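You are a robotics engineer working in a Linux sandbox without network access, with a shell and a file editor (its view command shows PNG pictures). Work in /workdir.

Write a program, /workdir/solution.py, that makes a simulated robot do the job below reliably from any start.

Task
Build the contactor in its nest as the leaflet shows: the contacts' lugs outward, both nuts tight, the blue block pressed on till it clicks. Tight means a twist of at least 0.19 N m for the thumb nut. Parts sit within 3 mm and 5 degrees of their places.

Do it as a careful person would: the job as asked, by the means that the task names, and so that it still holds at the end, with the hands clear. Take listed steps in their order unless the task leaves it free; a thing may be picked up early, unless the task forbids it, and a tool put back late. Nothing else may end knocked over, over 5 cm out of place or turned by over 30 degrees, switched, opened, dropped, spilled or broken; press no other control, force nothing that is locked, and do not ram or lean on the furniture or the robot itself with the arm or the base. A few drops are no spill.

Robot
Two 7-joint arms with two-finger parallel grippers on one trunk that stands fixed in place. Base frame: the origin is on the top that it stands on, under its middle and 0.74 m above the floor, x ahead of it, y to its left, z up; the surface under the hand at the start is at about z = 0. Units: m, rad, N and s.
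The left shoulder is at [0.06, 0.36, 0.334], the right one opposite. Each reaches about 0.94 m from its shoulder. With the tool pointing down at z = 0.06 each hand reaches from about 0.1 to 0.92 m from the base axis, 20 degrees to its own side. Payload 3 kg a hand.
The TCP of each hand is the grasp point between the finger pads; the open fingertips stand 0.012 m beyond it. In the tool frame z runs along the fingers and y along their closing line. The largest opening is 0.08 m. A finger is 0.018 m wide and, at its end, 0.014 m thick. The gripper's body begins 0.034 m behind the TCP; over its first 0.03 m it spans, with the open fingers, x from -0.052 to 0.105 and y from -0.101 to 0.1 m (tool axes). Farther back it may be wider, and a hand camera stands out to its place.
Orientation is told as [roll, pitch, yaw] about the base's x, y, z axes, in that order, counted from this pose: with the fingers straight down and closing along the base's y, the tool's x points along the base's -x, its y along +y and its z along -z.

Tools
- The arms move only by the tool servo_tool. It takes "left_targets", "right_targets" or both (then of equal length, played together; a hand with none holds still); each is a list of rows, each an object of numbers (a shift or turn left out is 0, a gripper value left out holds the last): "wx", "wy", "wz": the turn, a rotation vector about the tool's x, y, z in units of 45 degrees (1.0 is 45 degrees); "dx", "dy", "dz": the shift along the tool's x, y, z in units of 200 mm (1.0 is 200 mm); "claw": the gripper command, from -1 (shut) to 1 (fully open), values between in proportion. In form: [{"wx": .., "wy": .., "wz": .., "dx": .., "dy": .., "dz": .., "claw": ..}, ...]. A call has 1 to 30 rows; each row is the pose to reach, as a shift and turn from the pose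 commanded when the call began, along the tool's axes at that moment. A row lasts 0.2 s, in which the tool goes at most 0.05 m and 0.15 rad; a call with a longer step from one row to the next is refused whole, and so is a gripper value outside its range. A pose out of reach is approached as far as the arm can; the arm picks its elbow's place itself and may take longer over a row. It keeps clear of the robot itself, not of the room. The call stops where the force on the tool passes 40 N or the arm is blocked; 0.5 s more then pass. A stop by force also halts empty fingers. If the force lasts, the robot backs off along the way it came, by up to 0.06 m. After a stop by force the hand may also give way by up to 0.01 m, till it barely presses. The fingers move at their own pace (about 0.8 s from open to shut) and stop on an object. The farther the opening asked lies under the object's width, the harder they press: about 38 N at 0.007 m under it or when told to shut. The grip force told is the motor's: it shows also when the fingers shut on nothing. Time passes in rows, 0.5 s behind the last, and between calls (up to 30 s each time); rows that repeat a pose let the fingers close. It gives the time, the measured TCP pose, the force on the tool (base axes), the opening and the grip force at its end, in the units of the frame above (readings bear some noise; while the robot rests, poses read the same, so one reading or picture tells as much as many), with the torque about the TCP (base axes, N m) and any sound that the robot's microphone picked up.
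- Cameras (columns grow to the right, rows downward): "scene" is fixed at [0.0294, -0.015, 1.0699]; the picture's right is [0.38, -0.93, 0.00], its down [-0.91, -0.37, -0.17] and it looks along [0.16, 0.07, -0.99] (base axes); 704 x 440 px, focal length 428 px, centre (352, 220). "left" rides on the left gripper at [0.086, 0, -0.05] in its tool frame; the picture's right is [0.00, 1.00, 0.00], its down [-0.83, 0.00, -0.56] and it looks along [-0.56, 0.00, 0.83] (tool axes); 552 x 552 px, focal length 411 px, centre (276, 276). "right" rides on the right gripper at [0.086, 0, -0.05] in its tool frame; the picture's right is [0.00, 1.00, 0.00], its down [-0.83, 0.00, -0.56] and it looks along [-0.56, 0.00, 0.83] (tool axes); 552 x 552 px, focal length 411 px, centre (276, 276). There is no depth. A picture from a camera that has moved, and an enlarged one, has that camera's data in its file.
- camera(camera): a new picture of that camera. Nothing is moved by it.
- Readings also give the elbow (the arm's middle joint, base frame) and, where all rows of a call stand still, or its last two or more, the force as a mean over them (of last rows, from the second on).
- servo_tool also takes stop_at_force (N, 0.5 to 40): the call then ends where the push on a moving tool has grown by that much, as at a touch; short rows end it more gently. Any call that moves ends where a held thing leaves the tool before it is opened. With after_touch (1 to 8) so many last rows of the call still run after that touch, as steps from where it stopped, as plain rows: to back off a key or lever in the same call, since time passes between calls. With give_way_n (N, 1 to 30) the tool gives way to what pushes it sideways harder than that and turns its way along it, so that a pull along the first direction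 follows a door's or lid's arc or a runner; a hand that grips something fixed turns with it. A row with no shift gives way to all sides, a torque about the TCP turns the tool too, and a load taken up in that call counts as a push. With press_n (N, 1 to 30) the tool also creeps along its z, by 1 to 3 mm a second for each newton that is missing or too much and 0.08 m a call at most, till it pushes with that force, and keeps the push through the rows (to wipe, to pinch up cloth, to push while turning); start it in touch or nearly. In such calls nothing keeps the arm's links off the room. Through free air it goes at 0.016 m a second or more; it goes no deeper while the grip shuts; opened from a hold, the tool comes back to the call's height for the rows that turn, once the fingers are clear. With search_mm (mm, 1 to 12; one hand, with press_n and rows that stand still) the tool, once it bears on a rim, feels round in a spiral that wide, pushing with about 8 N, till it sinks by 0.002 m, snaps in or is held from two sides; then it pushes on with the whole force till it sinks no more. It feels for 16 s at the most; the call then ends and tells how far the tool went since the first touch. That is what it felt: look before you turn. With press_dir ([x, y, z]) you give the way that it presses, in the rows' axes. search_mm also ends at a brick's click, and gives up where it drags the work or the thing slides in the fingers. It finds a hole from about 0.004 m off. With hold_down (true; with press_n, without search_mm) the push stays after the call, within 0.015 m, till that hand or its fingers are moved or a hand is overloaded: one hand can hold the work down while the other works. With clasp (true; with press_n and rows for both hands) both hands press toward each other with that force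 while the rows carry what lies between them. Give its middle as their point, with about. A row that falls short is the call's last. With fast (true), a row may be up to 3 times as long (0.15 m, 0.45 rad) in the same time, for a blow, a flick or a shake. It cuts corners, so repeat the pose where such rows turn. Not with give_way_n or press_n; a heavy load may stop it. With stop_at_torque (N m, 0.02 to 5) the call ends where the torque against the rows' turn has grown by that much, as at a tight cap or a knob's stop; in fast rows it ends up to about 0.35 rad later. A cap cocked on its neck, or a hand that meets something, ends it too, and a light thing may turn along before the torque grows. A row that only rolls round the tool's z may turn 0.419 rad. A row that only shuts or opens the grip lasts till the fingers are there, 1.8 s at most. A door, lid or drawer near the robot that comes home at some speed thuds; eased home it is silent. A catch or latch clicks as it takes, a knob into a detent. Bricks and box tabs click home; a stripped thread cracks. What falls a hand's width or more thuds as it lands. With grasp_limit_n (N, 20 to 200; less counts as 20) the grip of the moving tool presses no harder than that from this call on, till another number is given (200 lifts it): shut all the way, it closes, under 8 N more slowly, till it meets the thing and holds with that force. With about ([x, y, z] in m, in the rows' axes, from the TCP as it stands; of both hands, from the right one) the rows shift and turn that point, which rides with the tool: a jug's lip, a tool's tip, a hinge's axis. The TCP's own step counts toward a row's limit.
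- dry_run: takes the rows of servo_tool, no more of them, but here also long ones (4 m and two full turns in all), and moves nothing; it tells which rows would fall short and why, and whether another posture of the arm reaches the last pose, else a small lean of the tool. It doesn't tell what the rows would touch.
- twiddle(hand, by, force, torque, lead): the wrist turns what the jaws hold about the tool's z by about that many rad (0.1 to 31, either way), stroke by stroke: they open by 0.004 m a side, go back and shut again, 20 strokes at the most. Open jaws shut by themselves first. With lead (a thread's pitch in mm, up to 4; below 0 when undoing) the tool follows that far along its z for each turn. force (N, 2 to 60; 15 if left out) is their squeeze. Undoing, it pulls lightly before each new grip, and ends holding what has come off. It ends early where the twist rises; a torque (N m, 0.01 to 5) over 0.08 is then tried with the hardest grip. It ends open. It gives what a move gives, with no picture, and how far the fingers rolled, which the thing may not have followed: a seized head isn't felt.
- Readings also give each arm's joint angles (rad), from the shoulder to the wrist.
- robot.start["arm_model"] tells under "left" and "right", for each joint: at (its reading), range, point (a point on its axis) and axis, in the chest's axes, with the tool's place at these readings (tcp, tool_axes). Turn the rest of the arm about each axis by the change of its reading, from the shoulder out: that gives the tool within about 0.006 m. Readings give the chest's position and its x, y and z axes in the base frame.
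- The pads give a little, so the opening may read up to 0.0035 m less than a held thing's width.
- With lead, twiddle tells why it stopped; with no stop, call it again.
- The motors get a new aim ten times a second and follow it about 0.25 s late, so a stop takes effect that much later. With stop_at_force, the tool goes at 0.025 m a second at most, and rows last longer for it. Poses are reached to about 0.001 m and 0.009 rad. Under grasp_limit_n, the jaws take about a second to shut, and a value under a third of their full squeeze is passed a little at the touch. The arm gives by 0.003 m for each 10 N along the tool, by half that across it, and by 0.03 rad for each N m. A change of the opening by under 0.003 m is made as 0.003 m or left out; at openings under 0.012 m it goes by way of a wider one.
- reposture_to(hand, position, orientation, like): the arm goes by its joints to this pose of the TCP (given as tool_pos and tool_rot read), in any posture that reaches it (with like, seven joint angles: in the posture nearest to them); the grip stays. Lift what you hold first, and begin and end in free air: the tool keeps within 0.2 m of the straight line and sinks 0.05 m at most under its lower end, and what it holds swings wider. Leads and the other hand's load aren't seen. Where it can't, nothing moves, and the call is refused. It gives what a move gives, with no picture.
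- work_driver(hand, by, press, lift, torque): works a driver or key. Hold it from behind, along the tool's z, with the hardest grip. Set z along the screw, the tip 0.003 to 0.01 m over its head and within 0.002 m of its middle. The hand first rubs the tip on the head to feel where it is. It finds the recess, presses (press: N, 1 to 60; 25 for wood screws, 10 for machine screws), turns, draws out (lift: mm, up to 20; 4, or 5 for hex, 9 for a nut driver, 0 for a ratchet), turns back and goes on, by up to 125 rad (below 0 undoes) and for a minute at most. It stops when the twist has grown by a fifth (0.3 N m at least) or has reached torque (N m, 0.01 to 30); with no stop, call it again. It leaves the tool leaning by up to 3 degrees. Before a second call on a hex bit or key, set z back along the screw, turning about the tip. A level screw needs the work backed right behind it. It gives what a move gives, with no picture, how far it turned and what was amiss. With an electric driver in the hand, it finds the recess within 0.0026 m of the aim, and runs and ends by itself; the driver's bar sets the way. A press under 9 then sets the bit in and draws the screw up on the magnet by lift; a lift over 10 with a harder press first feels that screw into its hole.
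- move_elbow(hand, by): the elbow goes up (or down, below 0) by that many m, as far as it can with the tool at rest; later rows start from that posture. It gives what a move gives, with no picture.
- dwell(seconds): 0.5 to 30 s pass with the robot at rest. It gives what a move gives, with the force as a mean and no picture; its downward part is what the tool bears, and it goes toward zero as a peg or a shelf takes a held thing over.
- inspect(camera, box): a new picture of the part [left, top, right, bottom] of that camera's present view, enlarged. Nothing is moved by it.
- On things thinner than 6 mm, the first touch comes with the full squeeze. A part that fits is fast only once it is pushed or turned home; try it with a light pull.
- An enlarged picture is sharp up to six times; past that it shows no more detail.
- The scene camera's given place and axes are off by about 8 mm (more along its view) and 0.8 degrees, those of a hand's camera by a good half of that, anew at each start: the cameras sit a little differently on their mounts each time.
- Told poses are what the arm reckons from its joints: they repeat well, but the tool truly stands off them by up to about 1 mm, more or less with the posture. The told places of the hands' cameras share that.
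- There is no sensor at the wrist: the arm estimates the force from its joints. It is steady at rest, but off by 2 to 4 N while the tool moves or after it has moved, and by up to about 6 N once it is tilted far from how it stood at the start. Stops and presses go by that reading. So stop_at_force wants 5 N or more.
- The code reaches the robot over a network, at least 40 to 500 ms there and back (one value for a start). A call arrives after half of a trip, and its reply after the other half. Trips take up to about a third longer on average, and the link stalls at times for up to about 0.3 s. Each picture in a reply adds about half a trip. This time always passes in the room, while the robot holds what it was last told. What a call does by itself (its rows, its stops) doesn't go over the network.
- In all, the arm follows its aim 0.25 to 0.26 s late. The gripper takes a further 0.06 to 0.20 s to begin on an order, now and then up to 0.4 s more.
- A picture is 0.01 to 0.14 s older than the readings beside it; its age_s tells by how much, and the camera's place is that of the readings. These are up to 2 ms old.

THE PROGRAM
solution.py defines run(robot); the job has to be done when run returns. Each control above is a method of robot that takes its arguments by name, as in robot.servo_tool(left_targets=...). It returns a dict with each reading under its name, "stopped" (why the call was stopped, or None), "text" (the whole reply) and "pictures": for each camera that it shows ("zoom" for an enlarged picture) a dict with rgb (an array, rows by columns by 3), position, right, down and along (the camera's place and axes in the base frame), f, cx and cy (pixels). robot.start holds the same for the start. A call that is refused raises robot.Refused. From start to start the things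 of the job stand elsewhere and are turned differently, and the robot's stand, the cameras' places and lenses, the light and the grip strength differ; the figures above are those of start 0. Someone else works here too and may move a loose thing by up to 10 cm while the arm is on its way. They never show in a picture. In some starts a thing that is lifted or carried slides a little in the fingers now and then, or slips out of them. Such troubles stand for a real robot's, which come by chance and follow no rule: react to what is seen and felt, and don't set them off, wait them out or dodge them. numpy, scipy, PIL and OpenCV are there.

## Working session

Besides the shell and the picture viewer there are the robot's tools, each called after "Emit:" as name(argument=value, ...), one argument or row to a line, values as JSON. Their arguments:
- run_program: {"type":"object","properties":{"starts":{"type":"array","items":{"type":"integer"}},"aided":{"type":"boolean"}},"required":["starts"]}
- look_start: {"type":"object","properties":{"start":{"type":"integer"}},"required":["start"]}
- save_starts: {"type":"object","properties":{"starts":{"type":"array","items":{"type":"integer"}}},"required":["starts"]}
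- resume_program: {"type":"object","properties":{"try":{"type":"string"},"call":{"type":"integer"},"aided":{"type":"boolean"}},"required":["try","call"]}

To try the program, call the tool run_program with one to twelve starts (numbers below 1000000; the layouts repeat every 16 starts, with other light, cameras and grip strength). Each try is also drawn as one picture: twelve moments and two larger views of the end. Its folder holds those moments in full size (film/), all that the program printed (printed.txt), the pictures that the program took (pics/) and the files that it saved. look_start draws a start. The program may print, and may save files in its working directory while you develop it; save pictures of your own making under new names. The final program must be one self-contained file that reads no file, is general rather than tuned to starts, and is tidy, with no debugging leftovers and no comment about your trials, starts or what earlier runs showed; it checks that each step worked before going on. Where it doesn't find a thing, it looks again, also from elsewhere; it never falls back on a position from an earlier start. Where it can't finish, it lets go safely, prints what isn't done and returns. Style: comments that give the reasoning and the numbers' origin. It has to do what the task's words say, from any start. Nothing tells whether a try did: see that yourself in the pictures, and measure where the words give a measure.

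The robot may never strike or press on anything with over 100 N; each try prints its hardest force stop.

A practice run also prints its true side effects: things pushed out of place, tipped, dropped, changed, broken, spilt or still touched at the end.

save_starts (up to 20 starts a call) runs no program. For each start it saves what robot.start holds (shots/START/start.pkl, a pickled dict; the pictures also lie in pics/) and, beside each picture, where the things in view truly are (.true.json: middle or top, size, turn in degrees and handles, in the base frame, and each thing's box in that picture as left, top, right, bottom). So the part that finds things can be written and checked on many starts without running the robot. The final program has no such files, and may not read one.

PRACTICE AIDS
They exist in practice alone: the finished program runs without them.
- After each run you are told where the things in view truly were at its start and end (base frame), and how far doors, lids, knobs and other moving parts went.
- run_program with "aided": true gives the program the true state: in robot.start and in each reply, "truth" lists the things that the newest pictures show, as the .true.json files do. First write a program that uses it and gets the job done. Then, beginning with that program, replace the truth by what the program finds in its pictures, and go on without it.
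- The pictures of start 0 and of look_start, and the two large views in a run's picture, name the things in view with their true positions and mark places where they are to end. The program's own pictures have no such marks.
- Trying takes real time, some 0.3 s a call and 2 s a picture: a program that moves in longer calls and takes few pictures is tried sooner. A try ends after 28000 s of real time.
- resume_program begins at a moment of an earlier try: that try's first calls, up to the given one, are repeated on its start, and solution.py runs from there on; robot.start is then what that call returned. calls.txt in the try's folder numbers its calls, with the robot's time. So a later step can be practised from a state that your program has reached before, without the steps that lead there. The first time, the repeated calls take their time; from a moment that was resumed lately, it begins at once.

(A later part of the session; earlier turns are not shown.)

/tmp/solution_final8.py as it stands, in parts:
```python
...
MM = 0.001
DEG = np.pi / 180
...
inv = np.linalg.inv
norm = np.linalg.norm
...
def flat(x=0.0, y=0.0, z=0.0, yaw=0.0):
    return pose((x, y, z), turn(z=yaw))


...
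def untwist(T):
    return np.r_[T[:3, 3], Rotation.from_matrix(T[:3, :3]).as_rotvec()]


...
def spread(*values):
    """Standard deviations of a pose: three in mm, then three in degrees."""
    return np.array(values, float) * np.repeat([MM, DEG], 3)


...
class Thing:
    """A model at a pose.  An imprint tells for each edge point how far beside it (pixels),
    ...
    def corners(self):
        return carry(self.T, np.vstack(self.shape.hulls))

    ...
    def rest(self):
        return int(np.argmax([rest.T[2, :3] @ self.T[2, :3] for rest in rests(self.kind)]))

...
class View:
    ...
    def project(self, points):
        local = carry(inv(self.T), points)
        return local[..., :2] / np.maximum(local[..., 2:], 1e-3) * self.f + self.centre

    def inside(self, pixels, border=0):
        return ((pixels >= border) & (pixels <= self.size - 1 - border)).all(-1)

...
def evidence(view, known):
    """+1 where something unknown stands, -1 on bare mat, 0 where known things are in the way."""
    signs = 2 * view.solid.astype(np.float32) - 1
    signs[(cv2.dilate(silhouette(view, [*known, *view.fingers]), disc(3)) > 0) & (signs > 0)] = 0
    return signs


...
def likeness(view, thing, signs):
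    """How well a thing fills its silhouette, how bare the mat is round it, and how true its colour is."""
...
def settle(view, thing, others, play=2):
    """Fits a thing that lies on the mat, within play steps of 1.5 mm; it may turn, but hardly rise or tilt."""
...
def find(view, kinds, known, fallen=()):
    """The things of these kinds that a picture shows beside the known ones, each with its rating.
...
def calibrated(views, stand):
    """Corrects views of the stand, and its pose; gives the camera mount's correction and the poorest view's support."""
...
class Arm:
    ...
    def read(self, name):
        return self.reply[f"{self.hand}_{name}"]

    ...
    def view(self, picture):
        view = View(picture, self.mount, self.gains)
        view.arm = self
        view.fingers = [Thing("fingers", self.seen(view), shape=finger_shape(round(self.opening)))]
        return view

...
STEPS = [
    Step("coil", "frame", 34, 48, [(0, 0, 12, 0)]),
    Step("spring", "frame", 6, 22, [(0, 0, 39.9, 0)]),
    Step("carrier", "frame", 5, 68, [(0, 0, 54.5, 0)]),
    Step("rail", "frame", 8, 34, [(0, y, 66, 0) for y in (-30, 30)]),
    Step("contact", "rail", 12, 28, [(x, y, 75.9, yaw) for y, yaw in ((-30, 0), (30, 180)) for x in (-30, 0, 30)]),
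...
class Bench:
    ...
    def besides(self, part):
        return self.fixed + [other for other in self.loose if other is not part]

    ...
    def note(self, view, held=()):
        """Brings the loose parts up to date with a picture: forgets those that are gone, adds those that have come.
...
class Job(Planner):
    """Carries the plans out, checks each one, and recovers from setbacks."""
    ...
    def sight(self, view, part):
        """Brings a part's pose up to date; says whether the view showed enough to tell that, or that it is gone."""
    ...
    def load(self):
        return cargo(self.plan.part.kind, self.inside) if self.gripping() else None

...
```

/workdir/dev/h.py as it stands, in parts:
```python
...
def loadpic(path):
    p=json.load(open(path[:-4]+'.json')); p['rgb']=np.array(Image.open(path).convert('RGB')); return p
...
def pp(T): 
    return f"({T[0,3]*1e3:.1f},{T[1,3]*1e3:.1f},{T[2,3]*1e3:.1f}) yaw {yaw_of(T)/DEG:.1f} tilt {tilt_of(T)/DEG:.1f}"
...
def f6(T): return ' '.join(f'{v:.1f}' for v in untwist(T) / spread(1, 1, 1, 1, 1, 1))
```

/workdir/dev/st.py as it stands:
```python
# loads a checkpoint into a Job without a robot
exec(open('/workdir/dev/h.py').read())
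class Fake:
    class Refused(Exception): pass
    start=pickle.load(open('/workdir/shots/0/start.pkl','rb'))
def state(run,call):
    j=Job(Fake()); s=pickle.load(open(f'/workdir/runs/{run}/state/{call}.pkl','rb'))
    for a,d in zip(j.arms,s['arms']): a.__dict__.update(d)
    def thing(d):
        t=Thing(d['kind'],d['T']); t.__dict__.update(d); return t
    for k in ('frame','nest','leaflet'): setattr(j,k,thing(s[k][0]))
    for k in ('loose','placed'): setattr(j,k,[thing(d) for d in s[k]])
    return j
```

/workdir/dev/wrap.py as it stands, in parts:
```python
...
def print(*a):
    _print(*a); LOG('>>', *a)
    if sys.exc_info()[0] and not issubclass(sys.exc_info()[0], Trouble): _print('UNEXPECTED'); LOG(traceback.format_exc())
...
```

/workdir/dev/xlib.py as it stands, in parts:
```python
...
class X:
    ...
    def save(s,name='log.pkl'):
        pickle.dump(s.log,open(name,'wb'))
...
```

Emit:
run_program(
  starts=[161,169,170,173,174,175,203,220,177],
)

```text
start 161: the program ran to its end; ended at 670 s after 516 calls; force stops 0; side effects: none; picture: runs/073_start161/film.png
truly, at the start (base frame, m): magnet coil middle [0.228, 0.242, 0.014], turned 78.0 degrees; return spring middle [0.124, -0.029, 0.007], turned 38.0 degrees; contact carrier middle [0.31, 0.139, 0.02], turned -171.0 degrees; contact bridge middle [0.14, 0.133, 0.006], turned 23.0 degrees; contact bridge middle [0.398, -0.153, 0.006], turned 138.0 degrees; contact bridge middle [0.195, -0.06, 0.006], turned 13.0 degrees; terminal rail middle [0.271, 0.403, 0.011], turned 5.0 degrees; fixed contact middle [0.464, -0.279, 0.01], turned -138.0 degrees; fixed contact middle [0.288, -0.133, 0.01], turned 110.0 degrees; fixed contact middle [0.084, -0.107, 0.01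], turned -88.0 degrees; terminal rail middle [0.529, 0.275, 0.011], turned 15.0 degrees; fixed contact middle [0.327, -0.224, 0.01], turned -117.0 degrees; fixed contact middle [0.424, -0.095, 0.01], turned -18.0 degrees; fixed contact middle [0.208, -0.404, 0.01], turned -109.0 degrees; arc chute middle [0.417, 0.14, 0.02], turned 75.0 degrees; thumb nut middle [0.253, -0.196, 0.007], turned -112.0 degrees
truly, at the end (base frame, m): magnet coil middle [0.301, 0.0, 0.026], turned 0.0 degrees; return spring middle [0.301, 0.001, 0.047], turned 43.0 degrees; contact carrier middle [0.316, 0.123, 0.01], turned 173.0 degrees; contact bridge middle [0.14, 0.133, 0.006], turned 23.0 degrees; contact bridge middle [0.398, -0.153, 0.006], turned 138.0 degrees; contact bridge middle [0.195, -0.06, 0.006], turned 13.0 degrees; terminal rail middle [0.271, 0.403, 0.011], turned 5.0 degrees; fixed contact middle [0.464, -0.279, 0.01], turned -138.0 degrees; fixed contact middle [0.288, -0.133, 0.01], turned 110.0 degrees; fixed contact middle [0.084, -0.107, 0.01], turned -88.0 degrees; terminal rail middle [0.529, 0.275, 0.011], turned 15.0 degrees; fixed contact middle [0.327, -0.224, 0.01], turned -117.0 degrees; fixed contact middle [0.439, -0.081, 0.01], turned -1.0 degrees; fixed contact middle [0.208, -0.404, 0.01], turned -109.0 degrees; arc chute middle [0.38, 0.261, 0.02], turned 90.0 degrees; thumb nut middle [0.253, -0.196, 0.007], turned -112.0 degrees
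Setback: the spring has turned in the fingers
Setback: the left arm stopped on its way: stopped in row 4 (left hand): the held thing left the tool; the commanded pose is now the measured one
Not finished: no further carrier could be built in.  Not built in: 1 x carrier, 2 x rail, 6 x contact, 3 x bridge, 1 x chute, 2 x nut, 1 x block.

start 169: the program ran to its end; ended at 1261 s after 644 calls; force stops 0; side effects: none; picture: runs/073_start169/film.png
truly, at the start (base frame, m): magnet coil middle [0.457, -0.114, 0.014], turned -99.0 degrees; return spring middle [0.362, -0.184, 0.007], turned 97.0 degrees; contact carrier middle [0.259, 0.202, 0.02], turned -38.0 degrees; contact bridge middle [0.34, 0.06, 0.006], turned -120.0 degrees; contact bridge middle [0.305, -0.23, 0.006], turned -115.0 degrees; contact bridge middle [0.211, -0.243, 0.006], turned 21.0 degrees; terminal rail middle [0.138, 0.201, 0.011], turned 87.0 degrees; fixed contact middle [0.127, -0.032, 0.01], turned 90.0 degrees; fixed contact middle [0.172, 0.051, 0.01], turned 178.0 degrees; fixed contact middle [0.19, -0.439, 0.01], turned 163.0 degrees; terminal rail middle [0.335, 0.329, 0.011], turned 19.0 degrees; fixed contact middle [0.356, -0.297, 0.01], turned -168.0 degrees; fixed contact middle [0.173, -0.113, 0.01], turned 16.0 degrees; fixed contact middle [0.416, 0.001, 0.01], turned -81.0 degrees; arc chute middle [0.421, 0.186, 0.02], turned -13.0 degrees; thumb nut middle [0.13, -0.144, 0.007], turned 175.0 degrees
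truly, at the end (base frame, m): magnet coil middle [0.301, -0.05, 0.026], turned 180.0 degrees; return spring middle [0.301, -0.05, 0.047], turned 68.0 degrees; contact carrier middle [0.3, -0.049, 0.074], turned -90.0 degrees; contact bridge middle [0.301, -0.079, 0.089], turned -90.0 degrees; contact bridge middle [0.3, -0.049, 0.089], turned -90.0 degrees; contact bridge middle [0.3, -0.019, 0.089], turned 90.0 degrees; terminal rail middle [0.271, -0.049, 0.077], turned 90.0 degrees; fixed contact middle [0.331, -0.079, 0.085], turned 90.0 degrees; fixed contact middle [0.332, -0.019, 0.085], turned 89.0 degrees; fixed contact middle [0.332, -0.049, 0.085], turned 90.0 degrees; terminal rail middle [0.33, -0.049, 0.077], turned 90.0 degrees; fixed contact middle [0.269, -0.049, 0.086], turned -90.0 degrees; fixed contact middle [0.27, -0.079, 0.086], turned -90.0 degrees; fixed contact middle [0.269, -0.019, 0.086], turned -90.0 degrees; arc chute middle [0.3, -0.05, 0.095], turned -90.0 degrees; thumb nut middle [0.3, -0.108, 0.115], turned 112.0 degrees
The contactor is built.

start 170: the program ran to its end; ended at 1577 s after 769 calls; force stops 0; side effects: none; picture: runs/073_start170/film.png
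truly, at the start (base frame, m): magnet coil middle [0.418, 0.032, 0.014], turned -177.0 degrees; contact bridge middle [0.439, -0.238, 0.006], turned 51.0 degrees; contact bridge middle [0.429, -0.122, 0.006], turned 136.0 degrees; contact bridge middle [0.279, -0.232, 0.006], turned -65.0 degrees; terminal rail middle [0.227, 0.29, 0.011], turned -63.0 degrees; fixed contact middle [0.397, -0.409, 0.01], turned -54.0 degrees; fixed contact middle [0.337, -0.235, 0.01], turned -27.0 degrees; fixed contact middle [0.376, -0.158, 0.01], turned 171.0 degrees; arc chute middle [0.144, 0.16, 0.02], turned 166.0 degrees; thumb nut middle [0.302, -0.379, 0.007], turned 162.0 degrees; thumb nut middle [0.403, -0.329, 0.007], turned -61.0 degrees; auxiliary block middle [0.228, -0.354, 0.013], turned 144.0 degrees; leaflet middle [0.617, -0.08, 0.133], turned -93.0 degrees; magnet frame middle [0.3, -0.05, 0.063], turned -90.0 degrees
truly, at the end (base frame, m): contact bridge middle [0.3, -0.02, 0.089], turned 90.0 degrees; contact bridge middle [0.3, -0.049, 0.089], turned -90.0 degrees; contact bridge middle [0.301, -0.08, 0.089], turned -89.0 degrees; terminal rail middle [0.27, -0.05, 0.077], turned -90.0 degrees; fixed contact middle [0.269, -0.081, 0.086], turned -90.0 degrees; fixed contact middle [0.331, -0.08, 0.085], turned 91.0 degrees; fixed contact middle [0.331, -0.05, 0.085], turned 89.0 degrees; terminal rail middle [0.33, -0.05, 0.077], turned -90.0 degrees; fixed contact middle [0.269, -0.05, 0.086], turned -90.0 degrees; fixed contact middle [0.27, -0.021, 0.086], turned -90.0 degrees; fixed contact middle [0.331, -0.021, 0.085], turned 90.0 degrees; arc chute middle [0.3, -0.051, 0.095], turned 90.0 degrees; thumb nut middle [0.3, -0.108, 0.115],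 turned 92.0 degrees; thumb nut middle [0.3, 0.008, 0.115], turned -125.0 degrees; auxiliary block middle [0.3, -0.051, 0.121], turned 90.0 degrees
Setback: the spring stops 5 mm over its seat
Setback: the right arm stopped on its way: stopped in row 7 (right hand): the held thing left the tool; the commanded pose is now the measured one
The contactor is built.

start 173: the program ran to its end; ended at 1429 s after 717 calls; force stops 0; side effects: none; picture: runs/073_start173/film.png
truly, at the start (base frame, m): magnet coil middle [0.253, 0.105, 0.014], turned 87.0 degrees; return spring middle [0.358, -0.195, 0.007], turned -79.0 degrees; contact carrier middle [0.097, 0.189, 0.02], turned 87.0 degrees; contact bridge middle [0.289, -0.269, 0.006], turned 112.0 degrees; contact bridge middle [0.113, -0.151, 0.006], turned -147.0 degrees; contact bridge middle [0.45, -0.435, 0.006], turned 23.0 degrees; terminal rail middle [0.435, 0.297, 0.011], turned -36.0 degrees; fixed contact middle [0.111, -0.051, 0.01], turned -71.0 degrees; fixed contact middle [0.128, 0.038, 0.01], turned 18.0 degrees; fixed contact middle [0.42, -0.14, 0.01], turned -36.0 degrees; terminal rail middle [0.205, -0.013, 0.011], turned -87.0 degrees; fixed contact middle [0.421, 0.007, 0.01], turned -106.0 degrees; fixed contact middle [0.16, -0.246, 0.01], turned 93.0 degrees; fixed contact middle [0.235, -0.433, 0.01], turned 18.0 degrees; arc chute middle [0.352, 0.151, 0.02], turned -58.0 degrees; thumb nut middle [0.22, -0.18, 0.007], turned -162.0 degrees
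truly, at the end (base frame, m): return spring middle [0.3, -0.05, 0.047], turned -109.0 degrees; contact bridge middle [0.3, -0.08, 0.089], turned 90.0 degrees; contact bridge middle [0.299, -0.02, 0.089], turned 90.0 degrees; terminal rail middle [0.27, -0.049, 0.077], turned -90.0 degrees; fixed contact middle [0.33, -0.02, 0.085], turned 89.0 degrees; fixed contact middle [0.269, -0.079, 0.086], turned -91.0 degrees; fixed contact middle [0.269, -0.049, 0.086], turned -90.0 degrees; terminal rail middle [0.329, -0.05, 0.077], turned 90.0 degrees; fixed contact middle [0.269, -0.019, 0.086], turned -90.0 degrees; fixed contact middle [0.33, -0.08, 0.085], turned 90.0 degrees; fixed contact middle [0.33, -0.049, 0.085], turned 90.0 degrees; arc chute middle [0.3, -0.05, 0.095], turned -90.0 degrees; thumb nut middle [0.3, -0.108, 0.115], turned 155.0 degrees; thumb nut middle [0.3, 0.008, 0.115], turned 164.0 degrees; auxiliary block middle [0.3, -0.05, 0.121], turned 90.0 degrees
Setback: the right arm stopped on its way: stopped in row 4 (right hand): the held thing left the tool; the commanded pose is now the measured one
The contactor is built.

start 174: the program ran to its end; ended at 1675 s after 813 calls; force stops 0; side effects: none; picture: runs/073_start174/film.png
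truly, at the start (base frame, m): magnet coil middle [0.117, 0.179, 0.014], turned 12.0 degrees; return spring middle [0.192, 0.367, 0.007], turned 1.0 degrees; contact carrier middle [0.273, 0.288, 0.02], turned 66.0 degrees; contact bridge middle [0.116, 0.012, 0.006], turned -19.0 degrees; contact bridge middle [0.2, 0.211, 0.006], turned 30.0 degrees; contact bridge middle [0.385, -0.058, 0.006], turned 20.0 degrees; terminal rail middle [0.276, 0.483, 0.011], turned 34.0 degrees; fixed contact middle [0.315, -0.12, 0.01], turned -117.0 degrees; fixed contact middle [0.404, 0.138, 0.01], turned 59.0 degrees; fixed contact middle [0.271, -0.258, 0.01], turned 0.0 degrees; terminal rail middle [0.326, 0.375, 0.011], turned 4.0 degrees; fixed contact middle [0.368, 0.251, 0.01], turned -82.0 degrees; fixed contact middle [0.385, -0.133, 0.01], turned 40.0 degrees; fixed contact middle [0.356, -0.281, 0.01], turned 66.0 degrees; arc chute middle [0.45, 0.263, 0.02], turned -95.0 degrees; thumb nut middle [0.37, -0.223, 0.007], turned -166.0 degrees
truly, at the end (base frame, m): contact bridge middle [0.3, 0.13, 0.089], turned -90.0 degrees; contact bridge middle [0.299, 0.101, 0.089], turned 90.0 degrees; contact bridge middle [0.3, 0.071, 0.089], turned 90.0 degrees; terminal rail middle [0.33, 0.101, 0.077], turned 90.0 degrees; fixed contact middle [0.269, 0.071, 0.085], turned -90.0 degrees; fixed contact middle [0.331, 0.101, 0.086], turned 90.0 degrees; fixed contact middle [0.269, 0.131, 0.085], turned -90.0 degrees; terminal rail middle [0.27, 0.101, 0.077], turned 90.0 degrees; fixed contact middle [0.269, 0.1, 0.085], turned -90.0 degrees; fixed contact middle [0.331, 0.071, 0.086], turned 89.0 degrees; fixed contact middle [0.331, 0.131, 0.086], turned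 90.0 degrees; arc chute middle [0.3, 0.101, 0.095], turned -90.0 degrees; thumb nut middle [0.3, 0.042, 0.115], turned 142.0 degrees; thumb nut middle [0.3, 0.158, 0.115], turned -141.0 degrees; auxiliary block middle [0.3, 0.101, 0.121], turned 90.0 degrees
Setback: the right arm stopped on its way: stopped in row 5 (right hand): the held thing left the tool; the commanded pose is now the measured one
The contactor is built.

start 175: the program ran to its end; ended at 1397 s after 701 calls; force stops 0; side effects: none; picture: runs/073_start175/film.png
truly, at the start (base frame, m): magnet coil middle [0.359, 0.232, 0.014], turned 73.0 degrees; return spring middle [0.506, 0.366, 0.007], turned -43.0 degrees; contact carrier middle [0.288, 0.372, 0.02], turned 83.0 degrees; contact bridge middle [0.391, 0.01, 0.006], turned -124.0 degrees; contact bridge middle [0.37, -0.076, 0.006], turned -172.0 degrees; contact bridge middle [0.114, 0.047, 0.006], turned 44.0 degrees; terminal rail middle [0.275, 0.529, 0.011], turned 146.0 degrees; fixed contact middle [0.273, -0.306, 0.01], turned 25.0 degrees; fixed contact middle [0.447, -0.078, 0.01], turned -99.0 degrees; fixed contact middle [0.201, 0.078, 0.01], turned -113.0 degrees; terminal rail middle [0.166, 0.243, 0.011], turned -74.0 degrees; fixed contact middle [0.503, -0.257, 0.01], turned -95.0 degrees; fixed contact middle [0.182, -0.149, 0.01], turned 104.0 degrees; fixed contact middle [0.438, -0.23, 0.01], turned 73.0 degrees; arc chute middle [0.45, 0.207, 0.02], turned -70.0 degrees; thumb nut middle [0.253, -0.233, 0.007], turned 53.0 degrees
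truly, at the end (base frame, m): contact bridge middle [0.3, 0.102, 0.089], turned -90.0 degrees; terminal rail middle [0.33, 0.101, 0.077], turned 90.0 degrees; fixed contact middle [0.269, 0.101, 0.085], turned -90.0 degrees; fixed contact middle [0.269, 0.131, 0.085], turned -90.0 degrees; fixed contact middle [0.331, 0.131, 0.086], turned 90.0 degrees; terminal rail middle [0.27, 0.101, 0.077], turned -90.0 degrees; fixed contact middle [0.269, 0.071, 0.085], turned -90.0 degrees; fixed contact middle [0.331, 0.071, 0.086], turned 91.0 degrees; fixed contact middle [0.331, 0.1, 0.086], turned 90.0 degrees; arc chute middle [0.3, 0.1, 0.095], turned -90.0 degrees; thumb nut middle [0.3, 0.158, 0.115], turned -20.0 degrees; thumb nut middle [0.3, 0.042, 0.115], turned 45.0 degrees; auxiliary block middle [0.3, 0.1, 0.121], turned 90.0 degrees
Setback: the rail has turned in the fingers
The contactor is built.

start 203: the program ran to its end; ended at 1444 s after 717 calls; force stops 0; side effects: none; picture: runs/073_start203/film.png
truly, at the start (base frame, m): magnet coil middle [0.476, 0.292, 0.014], turned 36.0 degrees; return spring middle [0.397, -0.068, 0.007], turned -177.0 degrees; contact carrier middle [0.391, 0.334, 0.02], turned 71.0 degrees; contact bridge middle [0.213, -0.179, 0.006], turned -129.0 degrees; contact bridge middle [0.207, -0.283, 0.006], turned 57.0 degrees; contact bridge middle [0.298, -0.263, 0.006], turned -151.0 degrees; terminal rail middle [0.267, 0.204, 0.011], turned 67.0 degrees; fixed contact middle [0.399, -0.379, 0.01], turned 137.0 degrees; fixed contact middle [0.438, -0.278, 0.01], turned 97.0 degrees; fixed contact middle [0.113, 0.035, 0.01], turned -104.0 degrees; terminal rail middle [0.076,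 0.225, 0.011], turned 6.0 degrees; fixed contact middle [0.125, -0.042, 0.01], turned 26.0 degrees; fixed contact middle [0.274, -0.192, 0.01], turned -162.0 degrees; fixed contact middle [0.17, -0.031, 0.01], turned -176.0 degrees; arc chute middle [0.39, 0.109, 0.02], turned -123.0 degrees; thumb nut middle [0.256, -0.448, 0.007], turned 113.0 degrees
truly, at the end (base frame, m): return spring middle [0.25, -0.001, 0.047], turned 113.0 degrees; contact bridge middle [0.249, 0.0, 0.089], turned -90.0 degrees; terminal rail middle [0.28, 0.0, 0.077], turned 90.0 degrees; fixed contact middle [0.281, 0.0, 0.086], turned 89.0 degrees; fixed contact middle [0.281, 0.03, 0.086], turned 90.0 degrees; fixed contact middle [0.22, -0.001, 0.085], turned -90.0 degrees; terminal rail middle [0.221, 0.0, 0.077], turned 90.0 degrees; fixed contact middle [0.281, -0.03, 0.086], turned 90.0 degrees; fixed contact middle [0.22, 0.029, 0.085], turned -90.0 degrees; fixed contact middle [0.22, -0.03, 0.085], turned -91.0 degrees; arc chute middle [0.249, 0.0, 0.095], turned -90.0 degrees; thumb nut middle [0.25, 0.058, 0.115], turned 66.0 degrees; thumb nut middle [0.25, -0.058, 0.115], turned 47.0 degrees; auxiliary block middle [0.249, 0.0, 0.121], turned 90.0 degrees
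The contactor is built.

start 220: the program ran to its end; ended at 1564 s after 778 calls; force stops 0; side effects: none; picture: runs/073_start220/film.png
truly, at the start (base frame, m): magnet coil middle [0.227, 0.343, 0.014], turned -10.0 degrees; return spring middle [0.387, 0.367, 0.007], turned 37.0 degrees; contact carrier middle [0.26, 0.523, 0.02], turned -18.0 degrees; contact bridge middle [0.213, 0.064, 0.006], turned 38.0 degrees; contact bridge middle [0.374, 0.295, 0.006], turned -130.0 degrees; contact bridge middle [0.01, -0.087, 0.006], turned 167.0 degrees; terminal rail middle [0.282, 0.376, 0.011], turned -89.0 degrees; fixed contact middle [0.46, 0.02, 0.01], turned -51.0 degrees; fixed contact middle [0.177, 0.175, 0.01], turned -124.0 degrees; fixed contact middle [0.318, -0.104, 0.01], turned 69.0 degrees; terminal rail middle [0.382, 0.508, 0.011], turned 120.0 degrees; fixed contact middle [0.354, -0.16, 0.01], turned -83.0 degrees; fixed contact middle [0.138, -0.114, 0.01], turned -101.0 degrees; fixed contact middle [0.414, -0.077, 0.01], turned 153.0 degrees; arc chute middle [0.461, 0.278, 0.02], turned 92.0 degrees; thumb nut middle [0.116, -0.009, 0.007], turned -88.0 degrees
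truly, at the end (base frame, m): magnet coil middle [0.301, 0.15, 0.026], turned -1.0 degrees; contact bridge middle [0.3, 0.12, 0.089], turned 90.0 degrees; terminal rail middle [0.27, 0.15, 0.077], turned -90.0 degrees; fixed contact middle [0.27, 0.12, 0.086], turned -90.0 degrees; fixed contact middle [0.33, 0.15, 0.085], turned 90.0 degrees; terminal rail middle [0.33, 0.149, 0.077], turned 90.0 degrees; fixed contact middle [0.269, 0.15, 0.086], turned -90.0 degrees; fixed contact middle [0.27, 0.18, 0.086], turned -90.0 degrees; fixed contact middle [0.331, 0.12, 0.085], turned 91.0 degrees; arc chute middle [0.3, 0.151, 0.095], turned 90.0 degrees; thumb nut middle [0.3, 0.092, 0.115], turned -153.0 degrees; thumb nut middle [0.3, 0.208, 0.115], turned -138.0 degrees; auxiliary block middle [0.3, 0.151, 0.121], turned -90.0 degrees
Setback: no clear way with the bridge
The contactor is built.

start 177: the program ran to its end; ended at 1313 s after 718 calls; force stops 0; side effects: none; picture: runs/073_start177/film.png
truly, at the start (base frame, m): magnet coil middle [0.228, 0.242, 0.014], turned 78.0 degrees; contact carrier middle [0.309, 0.139, 0.02], turned -171.0 degrees; contact bridge middle [0.398, -0.153, 0.006], turned 138.0 degrees; contact bridge middle [0.195, -0.06, 0.006], turned 13.0 degrees; terminal rail middle [0.271, 0.403, 0.011], turned 5.0 degrees; fixed contact middle [0.464, -0.279, 0.01], turned -138.0 degrees; fixed contact middle [0.288, -0.133, 0.01], turned 110.0 degrees; terminal rail middle [0.529, 0.276, 0.011], turned 15.0 degrees; fixed contact middle [0.327, -0.224, 0.01], turned -117.0 degrees; fixed contact middle [0.424, -0.094, 0.01], turned -18.0 degrees; fixed contact middle [0.208, -0.404, 0.01],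 turned -109.0 degrees; arc chute middle [0.417, 0.14, 0.02], turned 75.0 degrees; thumb nut middle [0.253, -0.196, 0.007], turned -112.0 degrees; thumb nut middle [0.278, -0.26, 0.007], turned -177.0 degrees; auxiliary block middle [0.437, -0.212, 0.013], turned 175.0 degrees; leaflet middle [0.599, -0.024, 0.133], turned -89.0 degrees
truly, at the end (base frame, m): contact bridge middle [0.3, -0.03, 0.089], turned -89.0 degrees; terminal rail middle [0.33, 0.0, 0.077], turned -90.0 degrees; fixed contact middle [0.27, 0.03, 0.085], turned -90.0 degrees; fixed contact middle [0.33, 0.0, 0.086], turned 90.0 degrees; fixed contact middle [0.331, -0.03, 0.086], turned 90.0 degrees; terminal rail middle [0.27, 0.0, 0.077], turned -90.0 degrees; fixed contact middle [0.27, -0.03, 0.085], turned -90.0 degrees; fixed contact middle [0.33, 0.03, 0.086], turned 89.0 degrees; fixed contact middle [0.27, 0.001, 0.085], turned -90.0 degrees; arc chute middle [0.299, 0.001, 0.095], turned 90.0 degrees; thumb nut middle [0.3, -0.058, 0.115], turned -177.0 degrees; thumb nut middle [0.3, 0.058, 0.115], turned 75.0 degrees; auxiliary block middle [0.299, 0.001, 0.121], turned 90.0 degrees
The contactor is built.
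```

```bash
cd /workdir && awk '{printf "%s:%s:%s ", $1,$2,$4}' runs/073_start161/calls.txt | cut -c1-20000 | tr ' ' '\n' | sed -n '235,345p' | tr '\n' ' '; echo; ls runs/073_start161/pics/*.png | xargs -n1 basename | tail -n 75 | tr '\n' ' '; python3 - <<'EOF'
from PIL import Image
import glob,os
fs=sorted(glob.glob('/workdir/runs/073_start161/pics/*.png'),key=lambda f:int(os.path.basename(f).split('_')[0]))
sel=fs[-6:]
W=Image.new('RGB',(552*3,552*2))
for i,f in enumerate(sel): W.paste(Image.open(f).convert('RGB'),(552*(i%3),552*(i//3)))
W.save('/tmp/v161b.png'); print(sel)
EOF
```

```text
235:299.1:dry_run 236:302.5:servo_tool 237:302.5:camera 238:303.6:dry_run 239:306.9:servo_tool 240:307.2:camera 241:308.8:dry_run 242:309.4:dry_run 243:309.5:dry_run 244:312.9:servo_tool 245:313.0:camera 246:314.0:dry_run 247:317.4:servo_tool 248:317.4:camera 249:319.0:dry_run 250:319.8:dry_run 251:319.9:dry_run 252:323.2:servo_tool 253:323.3:camera 254:324.4:dry_run 255:327.7:servo_tool 256:327.8:camera 257:329.3:dry_run 258:330.0:dry_run 259:330.1:dry_run 260:333.5:servo_tool 261:333.5:camera 262:334.5:dry_run 263:337.9:servo_tool 264:337.9:camera 265:339.3:dry_run 266:339.9:dry_run 267:340.0:dry_run 268:343.4:servo_tool 269:343.4:camera 270:344.3:dry_run 271:347.7:servo_tool 272:347.8:camera 273:349.0:dry_run 274:349.6:dry_run 275:349.7:dry_run 276:353.1:servo_tool 277:353.1:camera 278:354.1:dry_run 279:357.5:servo_tool 280:357.6:camera 281:358.8:dry_run 282:359.4:dry_run 283:359.5:dry_run 284:362.9:servo_tool 285:362.9:camera 286:363.8:dry_run 287:367.2:servo_tool 288:367.3:camera 289:368.6:dry_run 290:369.2:dry_run 291:369.3:dry_run 292:373.5:servo_tool 293:373.6:camera 294:374.4:dry_run 295:378.6:servo_tool 296:378.6:camera 297:380.0:dry_run 298:380.7:dry_run 299:380.8:dry_run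 300:384.9:servo_tool 301:385.0:camera 302:386.1:dry_run 303:390.2:servo_tool 304:390.3:camera 305:391.7:dry_run 306:392.4:dry_run 307:392.5:dry_run 308:392.5:dry_run 309:392.6:dry_run 310:396.1:servo_tool 311:396.2:camera 312:397.1:dry_run 313:400.6:servo_tool 314:400.7:camera 315:402.1:dry_run 316:402.6:dry_run 317:402.7:dry_run 318:406.9:servo_tool 319:407.0:camera 320:407.9:dry_run 321:412.1:servo_tool 322:412.1:camera 323:413.6:dry_run 324:414.2:dry_run 325:414.3:dry_run 326:417.8:servo_tool 327:417.9:camera 328:418.9:dry_run 329:422.4:servo_tool 330:422.5:camera 331:423.9:dry_run 332:424.6:dry_run 333:424.8:dry_run 334:428.2:servo_tool 335:428.3:camera 336:429.3:dry_run 337:432.7:servo_tool 338:432.8:camera 339:434.3:dry_run 340:435.0:dry_run 341:435.1:dry_run 342:438.6:servo_tool 343:438.7:camera 344:439.6:dry_run 345:443.1:servo_tool 
235_left.png 239_left.png 245_left.png 251_left.png 254_left.png 259_left.png 263_left.png 268_left.png 271_left.png 277_left.png 280_left.png 285_left.png 289_left.png 294_left.png 297_left.png 302_left.png 306_left.png 311_left.png 314_left.png 319_left.png 323_left.png 328_left.png 331_left.png 336_left.png 340_left.png 347_left.png 350_left.png 355_left.png 359_left.png 364_left.png 367_left.png 372_left.png 375_left.png 381_left.png 384_left.png 390_left.png 393_left.png 399_left.png 402_left.png 407_left.png 410_left.png 415_left.png 419_left.png 425_left.png 428_left.png 435_left.png 438_left.png 444_left.png 447_left.png 452_left.png 455_left.png 460_left.png 463_left.png 469_left.png 472_left.png 477_left.png 480_left.png 486_left.png 489_left.png 494_left.png 497_left.png 502_left.png 505_left.png 511_left.png 514_left.png 519_left.png 522_left.png 529_left.png 532_left.png 538_left.png 541_left.png 546_left.png 549_left.png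 554_left.png 557_left.png ['/workdir/runs/073_start161/pics/538_left.png', '/workdir/runs/073_start161/pics/541_left.png', '/workdir/runs/073_start161/pics/546_left.png', '/workdir/runs/073_start161/pics/549_left.png', '/workdir/runs/073_start161/pics/554_left.png', '/workdir/runs/073_start161/pics/557_left.png']
```

View /tmp/v161b.png

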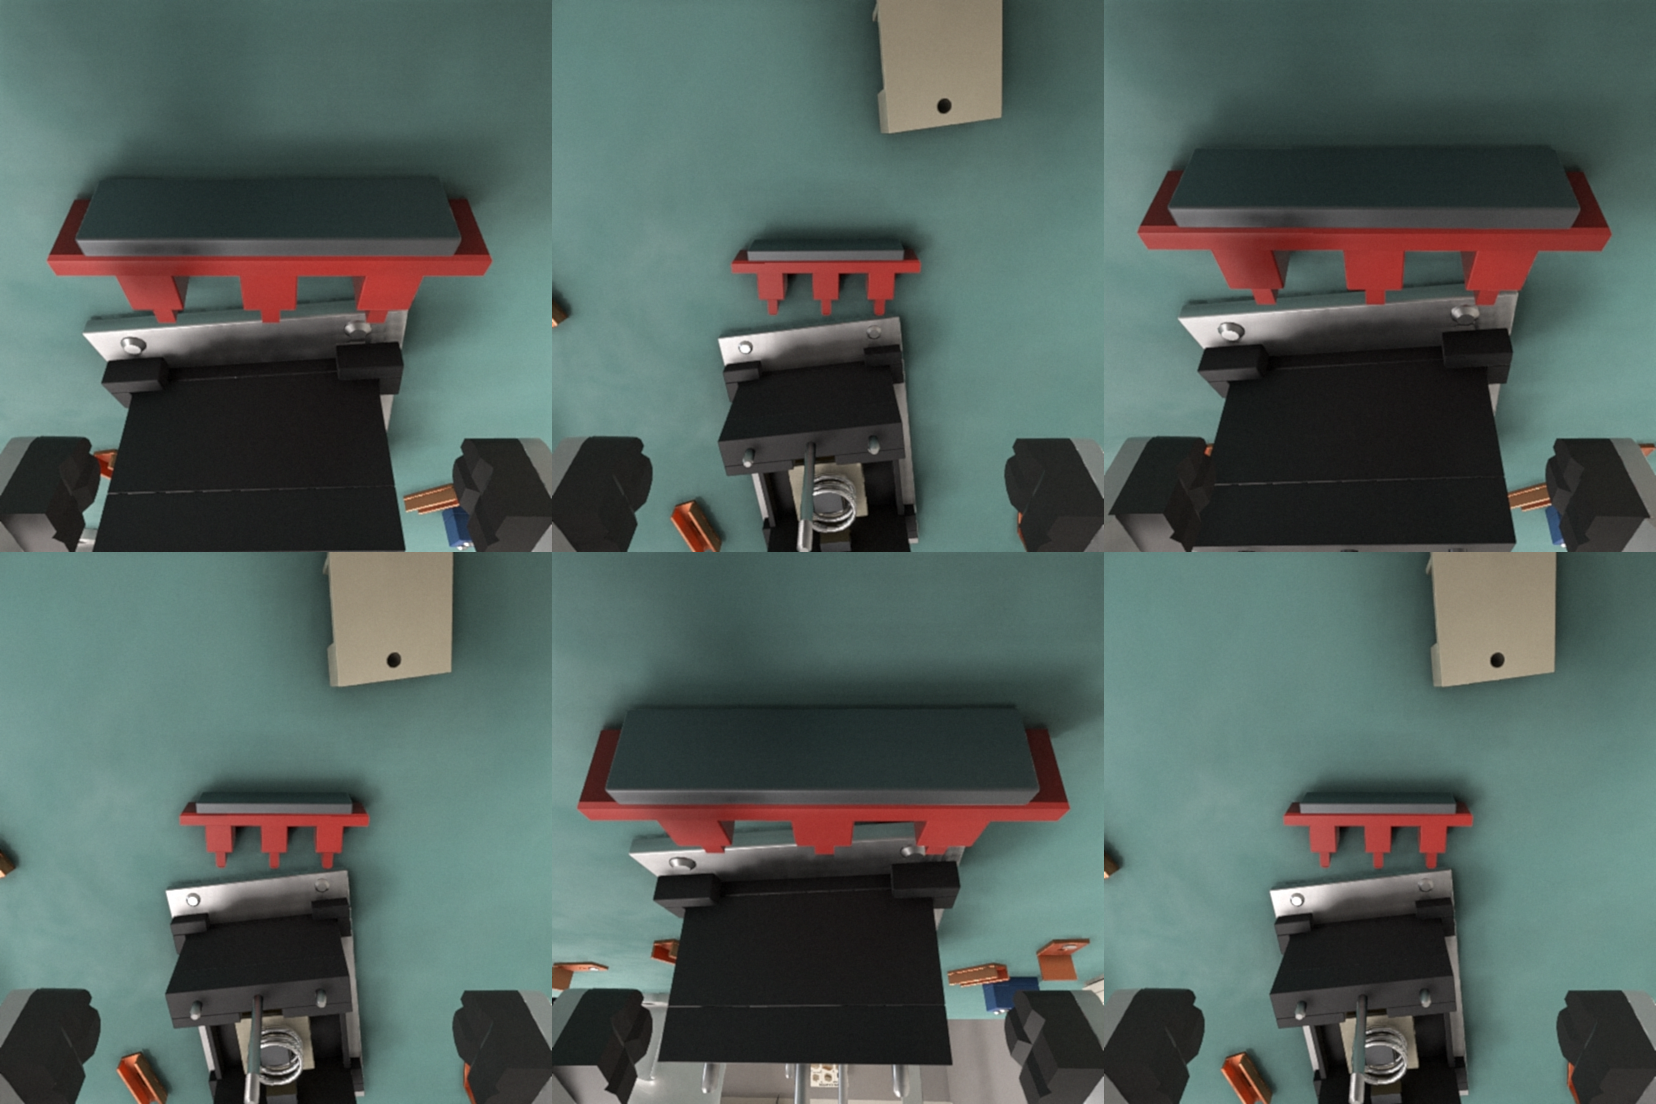

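View /workdir/runs/073_start161/film.png

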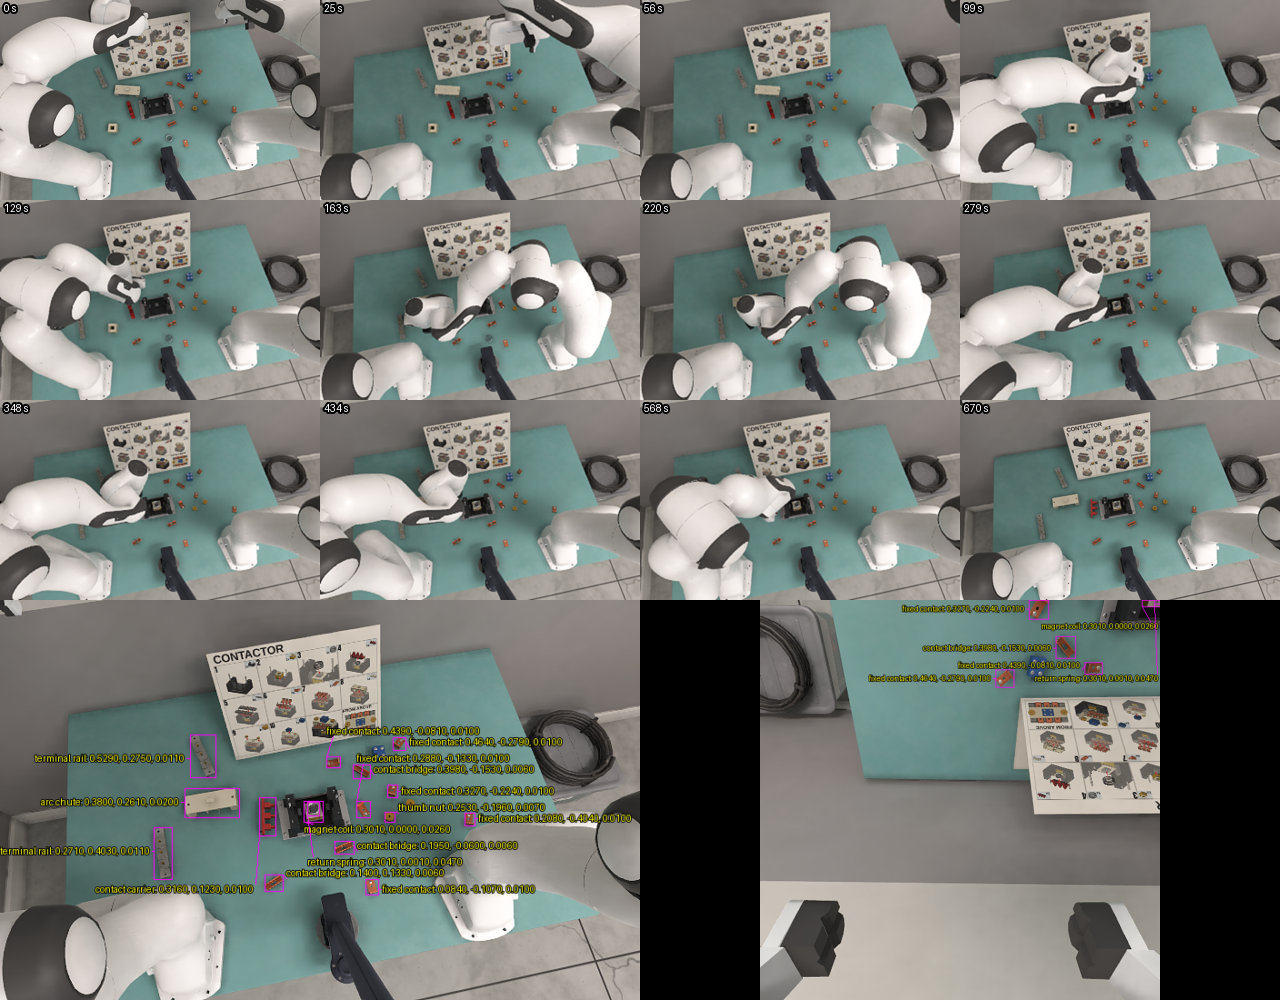

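```bash
cd /workdir && cat > /tmp/t161d.py <<'EOF'
exec(open('/workdir/dev/st.py').read())
run='/workdir/runs/073_start161'
j=Job(Fake()); j.leaflet=Thing('leaflet',pickle.load(open('/tmp/p161.pkl','rb'))[1])
F=flat(0.3,0,0,-90*DEG); j.frame,j.nest=Thing('frame',F),Thing('nest',F)
fs=sorted(glob.glob(run+'/pics/*_left.png'),key=lambda f:int(os.path.basename(f).split('_')[0]))
a=j.arms[0]
gv=[a.view(loadpic(f)) for f in fs[2:6]]; print([os.path.basename(f) for f in fs[2:6]])
stand=Thing('stand',F); mount,s=calibrated(gv,stand); print(s,f6(mount),pp(stand.T)); a.mount=mount; j.frame.T=j.nest.T=F=stand.T
for st in STEPS[:2]:
    x,y,z,an=st.seats[0]; t=Thing(st.kind,F@flat(x*MM,y*MM,z*MM,an*DEG)); t.seat=t.T; j.placed.append(t)
j.loose.append(Thing('chute',flat(.38,.261,0,90*DEG))); j.fallen.add('carrier')
def V(n): return a.view(loadpic(f'{run}/pics/{n}_left.png'))
def car(): return [(id(p)%10000,pp(p.T),p.rest()) for p in j.loose if p.kind=='carrier']
j.note(V(532)); print(car())
for c,w in ((538,541),(546,549),(554,557)):
    part=next(p for p in j.loose if p.kind=='carrier'); planned=part.T
    for n in (c,w):
        v=V(n); trial=Thing(part.kind,part.T); su=settle(v,trial,j.besides(part),5)
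        print(n,'settle',round(su,2),np.round(likeness(v,trial,evidence(v,j.fixed)),2),'inside',v.inside(v.project(part.corners())).all(),[(round(r,2),pp(t.T),t.rest()) for r,t in find(v,['carrier'],j.besides(part),j.fallen)])
        print('   sight',j.sight(v,part),part in j.loose,car(),round(norm(untwist(inv(planned) @ part.T) / spread(8, 8, 8, 8, 8, 8)),2))
EOF
python3 /tmp/t161d.py; grep -n "^def likeness" -A22 src/*.py | cut -d- -f3-;  grep -n "^def identify" -A36 src/*.py | cut -d- -f3-
```

```text
['066_left.png', '071_left.png', '075_left.png', '078_left.png']
0.714138388633728 0.7 -1.6 7.7 0.3 -0.6 -0.2 (301.0,-0.6,-0.0) yaw -89.8 tilt 0.0
[(8960, '(319.4,140.8,10.0) yaw -7.3 tilt 90.0', 1)]
538 settle 0.51 [0.05 0.47 1.  ] inside True []
   sight False True [(8960, '(319.4,140.8,10.0) yaw -7.3 tilt 90.0', 1)] 0.0
541 settle 0.67 [0.65 0.82 1.  ] inside True [(np.float64(0.6), '(319.3,140.7,10.0) yaw -7.2 tilt 90.0', 1)]
   sight True False [(9520, '(319.3,140.7,10.0) yaw -7.2 tilt 90.0', 1)] 0.0
546 settle 0.47 [0.12 0.61 1.  ] inside True []
   sight False True [(9520, '(319.3,140.7,10.0) yaw -7.2 tilt 90.0', 1)] 0.0
549 settle 0.66 [0.64 0.81 1.  ] inside True [(np.float64(0.59), '(319.3,140.6,10.0) yaw -7.3 tilt 90.0', 1)]
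   sight True False [(8624, '(319.3,140.6,10.0) yaw -7.3 tilt 90.0', 1)] 0.0
554 settle 0.47 [-0.31  0.57  0.99] inside True []
   sight False True [(8624, '(319.3,140.6,10.0) yaw -7.3 tilt 90.0', 1)] 0.0
557 settle 0.67 [0.65 0.82 1.  ] inside True [(np.float64(0.6), '(319.3,140.7,10.0) yaw -7.3 tilt 90.0', 1)]
   sight True False [(192, '(319.3,140.7,10.0) yaw -7.3 tilt 90.0', 1)] 0.0
src/40_finding.py:71:def likeness(view, thing, signs):
    """How well a thing fills its silhouette, how bare the mat is round it, and how true its colour is."""
    outlines = [view.project(carry(thing.T, hull)) for hull in thing.shape.hulls]
    if not view.inside(np.vstack(outlines)).any():
        return 0.0, 0.0, 0.0
    inner, band, corner = stencil(outlines, max(2, int(4 * MM * view.scale(thing.T[:3, 3]))))
    cut, tint = (window(image, corner, inner.shape[::-1]) for image in (signs, view.tint))
    mine = (inner > 0) & (cut > 0)
    if not mine.any():
        return cut[inner > 0].mean(), 0.0, 0.0
    return cut[inner > 0].mean(), -cut[band > 0].mean(), tinted(np.median(tint[mine], 0), thing.kind)


def guesses(view, signs, blob, kind, rest):
    """The poses of a thing, lying on the mat like rest, whose silhouettes match a blob best."""
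    shape = SHAPES[kind]
    middle = carry(rest, shape.middle)
    pixel, area = blob.mean(0), len(blob)
    spot = view.ground(pixel, middle[2])
    shrink = min(1.0, 45 / area ** 0.5)
    small = shrunk(signs, shrink)
    play = int(np.ptp(blob, axis=0).max() * shrink * 0.4) + 2
    period = PERIODS[kind] if abs(rest[2, 2]) > 0.95 else 360
src/40_finding.py:131:def identify(view, signs, blob, choice, known):
    """The thing that explains a blob best, out of a choice of kinds and rests, with its rating."""
    # From too far off nothing can be told; a part shows at least 150 square mm, and the stand under 70000.
    scale = MM * view.scale(view.ground(blob.mean(0))) if len(blob) >= 100 else 0
    if scale <= 0.6 or not 150 < len(blob) / scale ** 2 < 70000:
        return 0, None
    things = (Thing(kind, T) for kind, rest in choice for T in guesses(view, signs, blob, kind, rest))
    rated = [(*rate(view, thing, signs, known), thing) for thing in things if likeness(view, thing, signs)[2] > 0.3]
    rating, merit, best = max(rated, key=rating_of, default=(0, 0, None))
    # Which way up it lies, and which way round if fallen, is decided by merit, among poses that rate nearly as well.
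    rivals = [(more, thing) for less, more, thing in rated
              if less > 0.8 * rating and thing.kind == best.kind and (thing.rest() or best.rest())]
    return rating, max([(merit, best), *rivals], key=rating_of)[1]


def find(view, kinds, known, fallen=()):
    """The things of these kinds that a picture shows beside the known ones, each with its rating.

    Kinds named in fallen may lie any way up.
    """
    signs, found = evidence(view, known), []
    count, labels = cv2.connectedComponents(cv2.morphologyEx(np.uint8(signs > 0), cv2.MORPH_OPEN, disc(2)))
    choice = [(kind, rest.T) for kind in kinds for rest in rests(kind)[:None if kind in fallen else 1]]
    for label in range(1, count):
        for _ in range(3):      # things that overlap in the picture make one blob
            rating, best = identify(view, signs, np.argwhere((labels == label) & (signs > 0))[:, ::-1], choice, known)
            if rating < 0.3:
                break
            found.append((rating, best))
            signs = evidence(view, [*known, *(thing for _, thing in found)])
    return found


def attitudes(kind):
    """The ways in which a part may be turned as it lies on others: up to 45 degrees off a rest."""
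    tilts = [T for T in lattice(0, 0, 0, span(3, 15), span(3, 15), 0) if tilt_of(T) < 48 * DEG]
    for rest in rests(kind):
```

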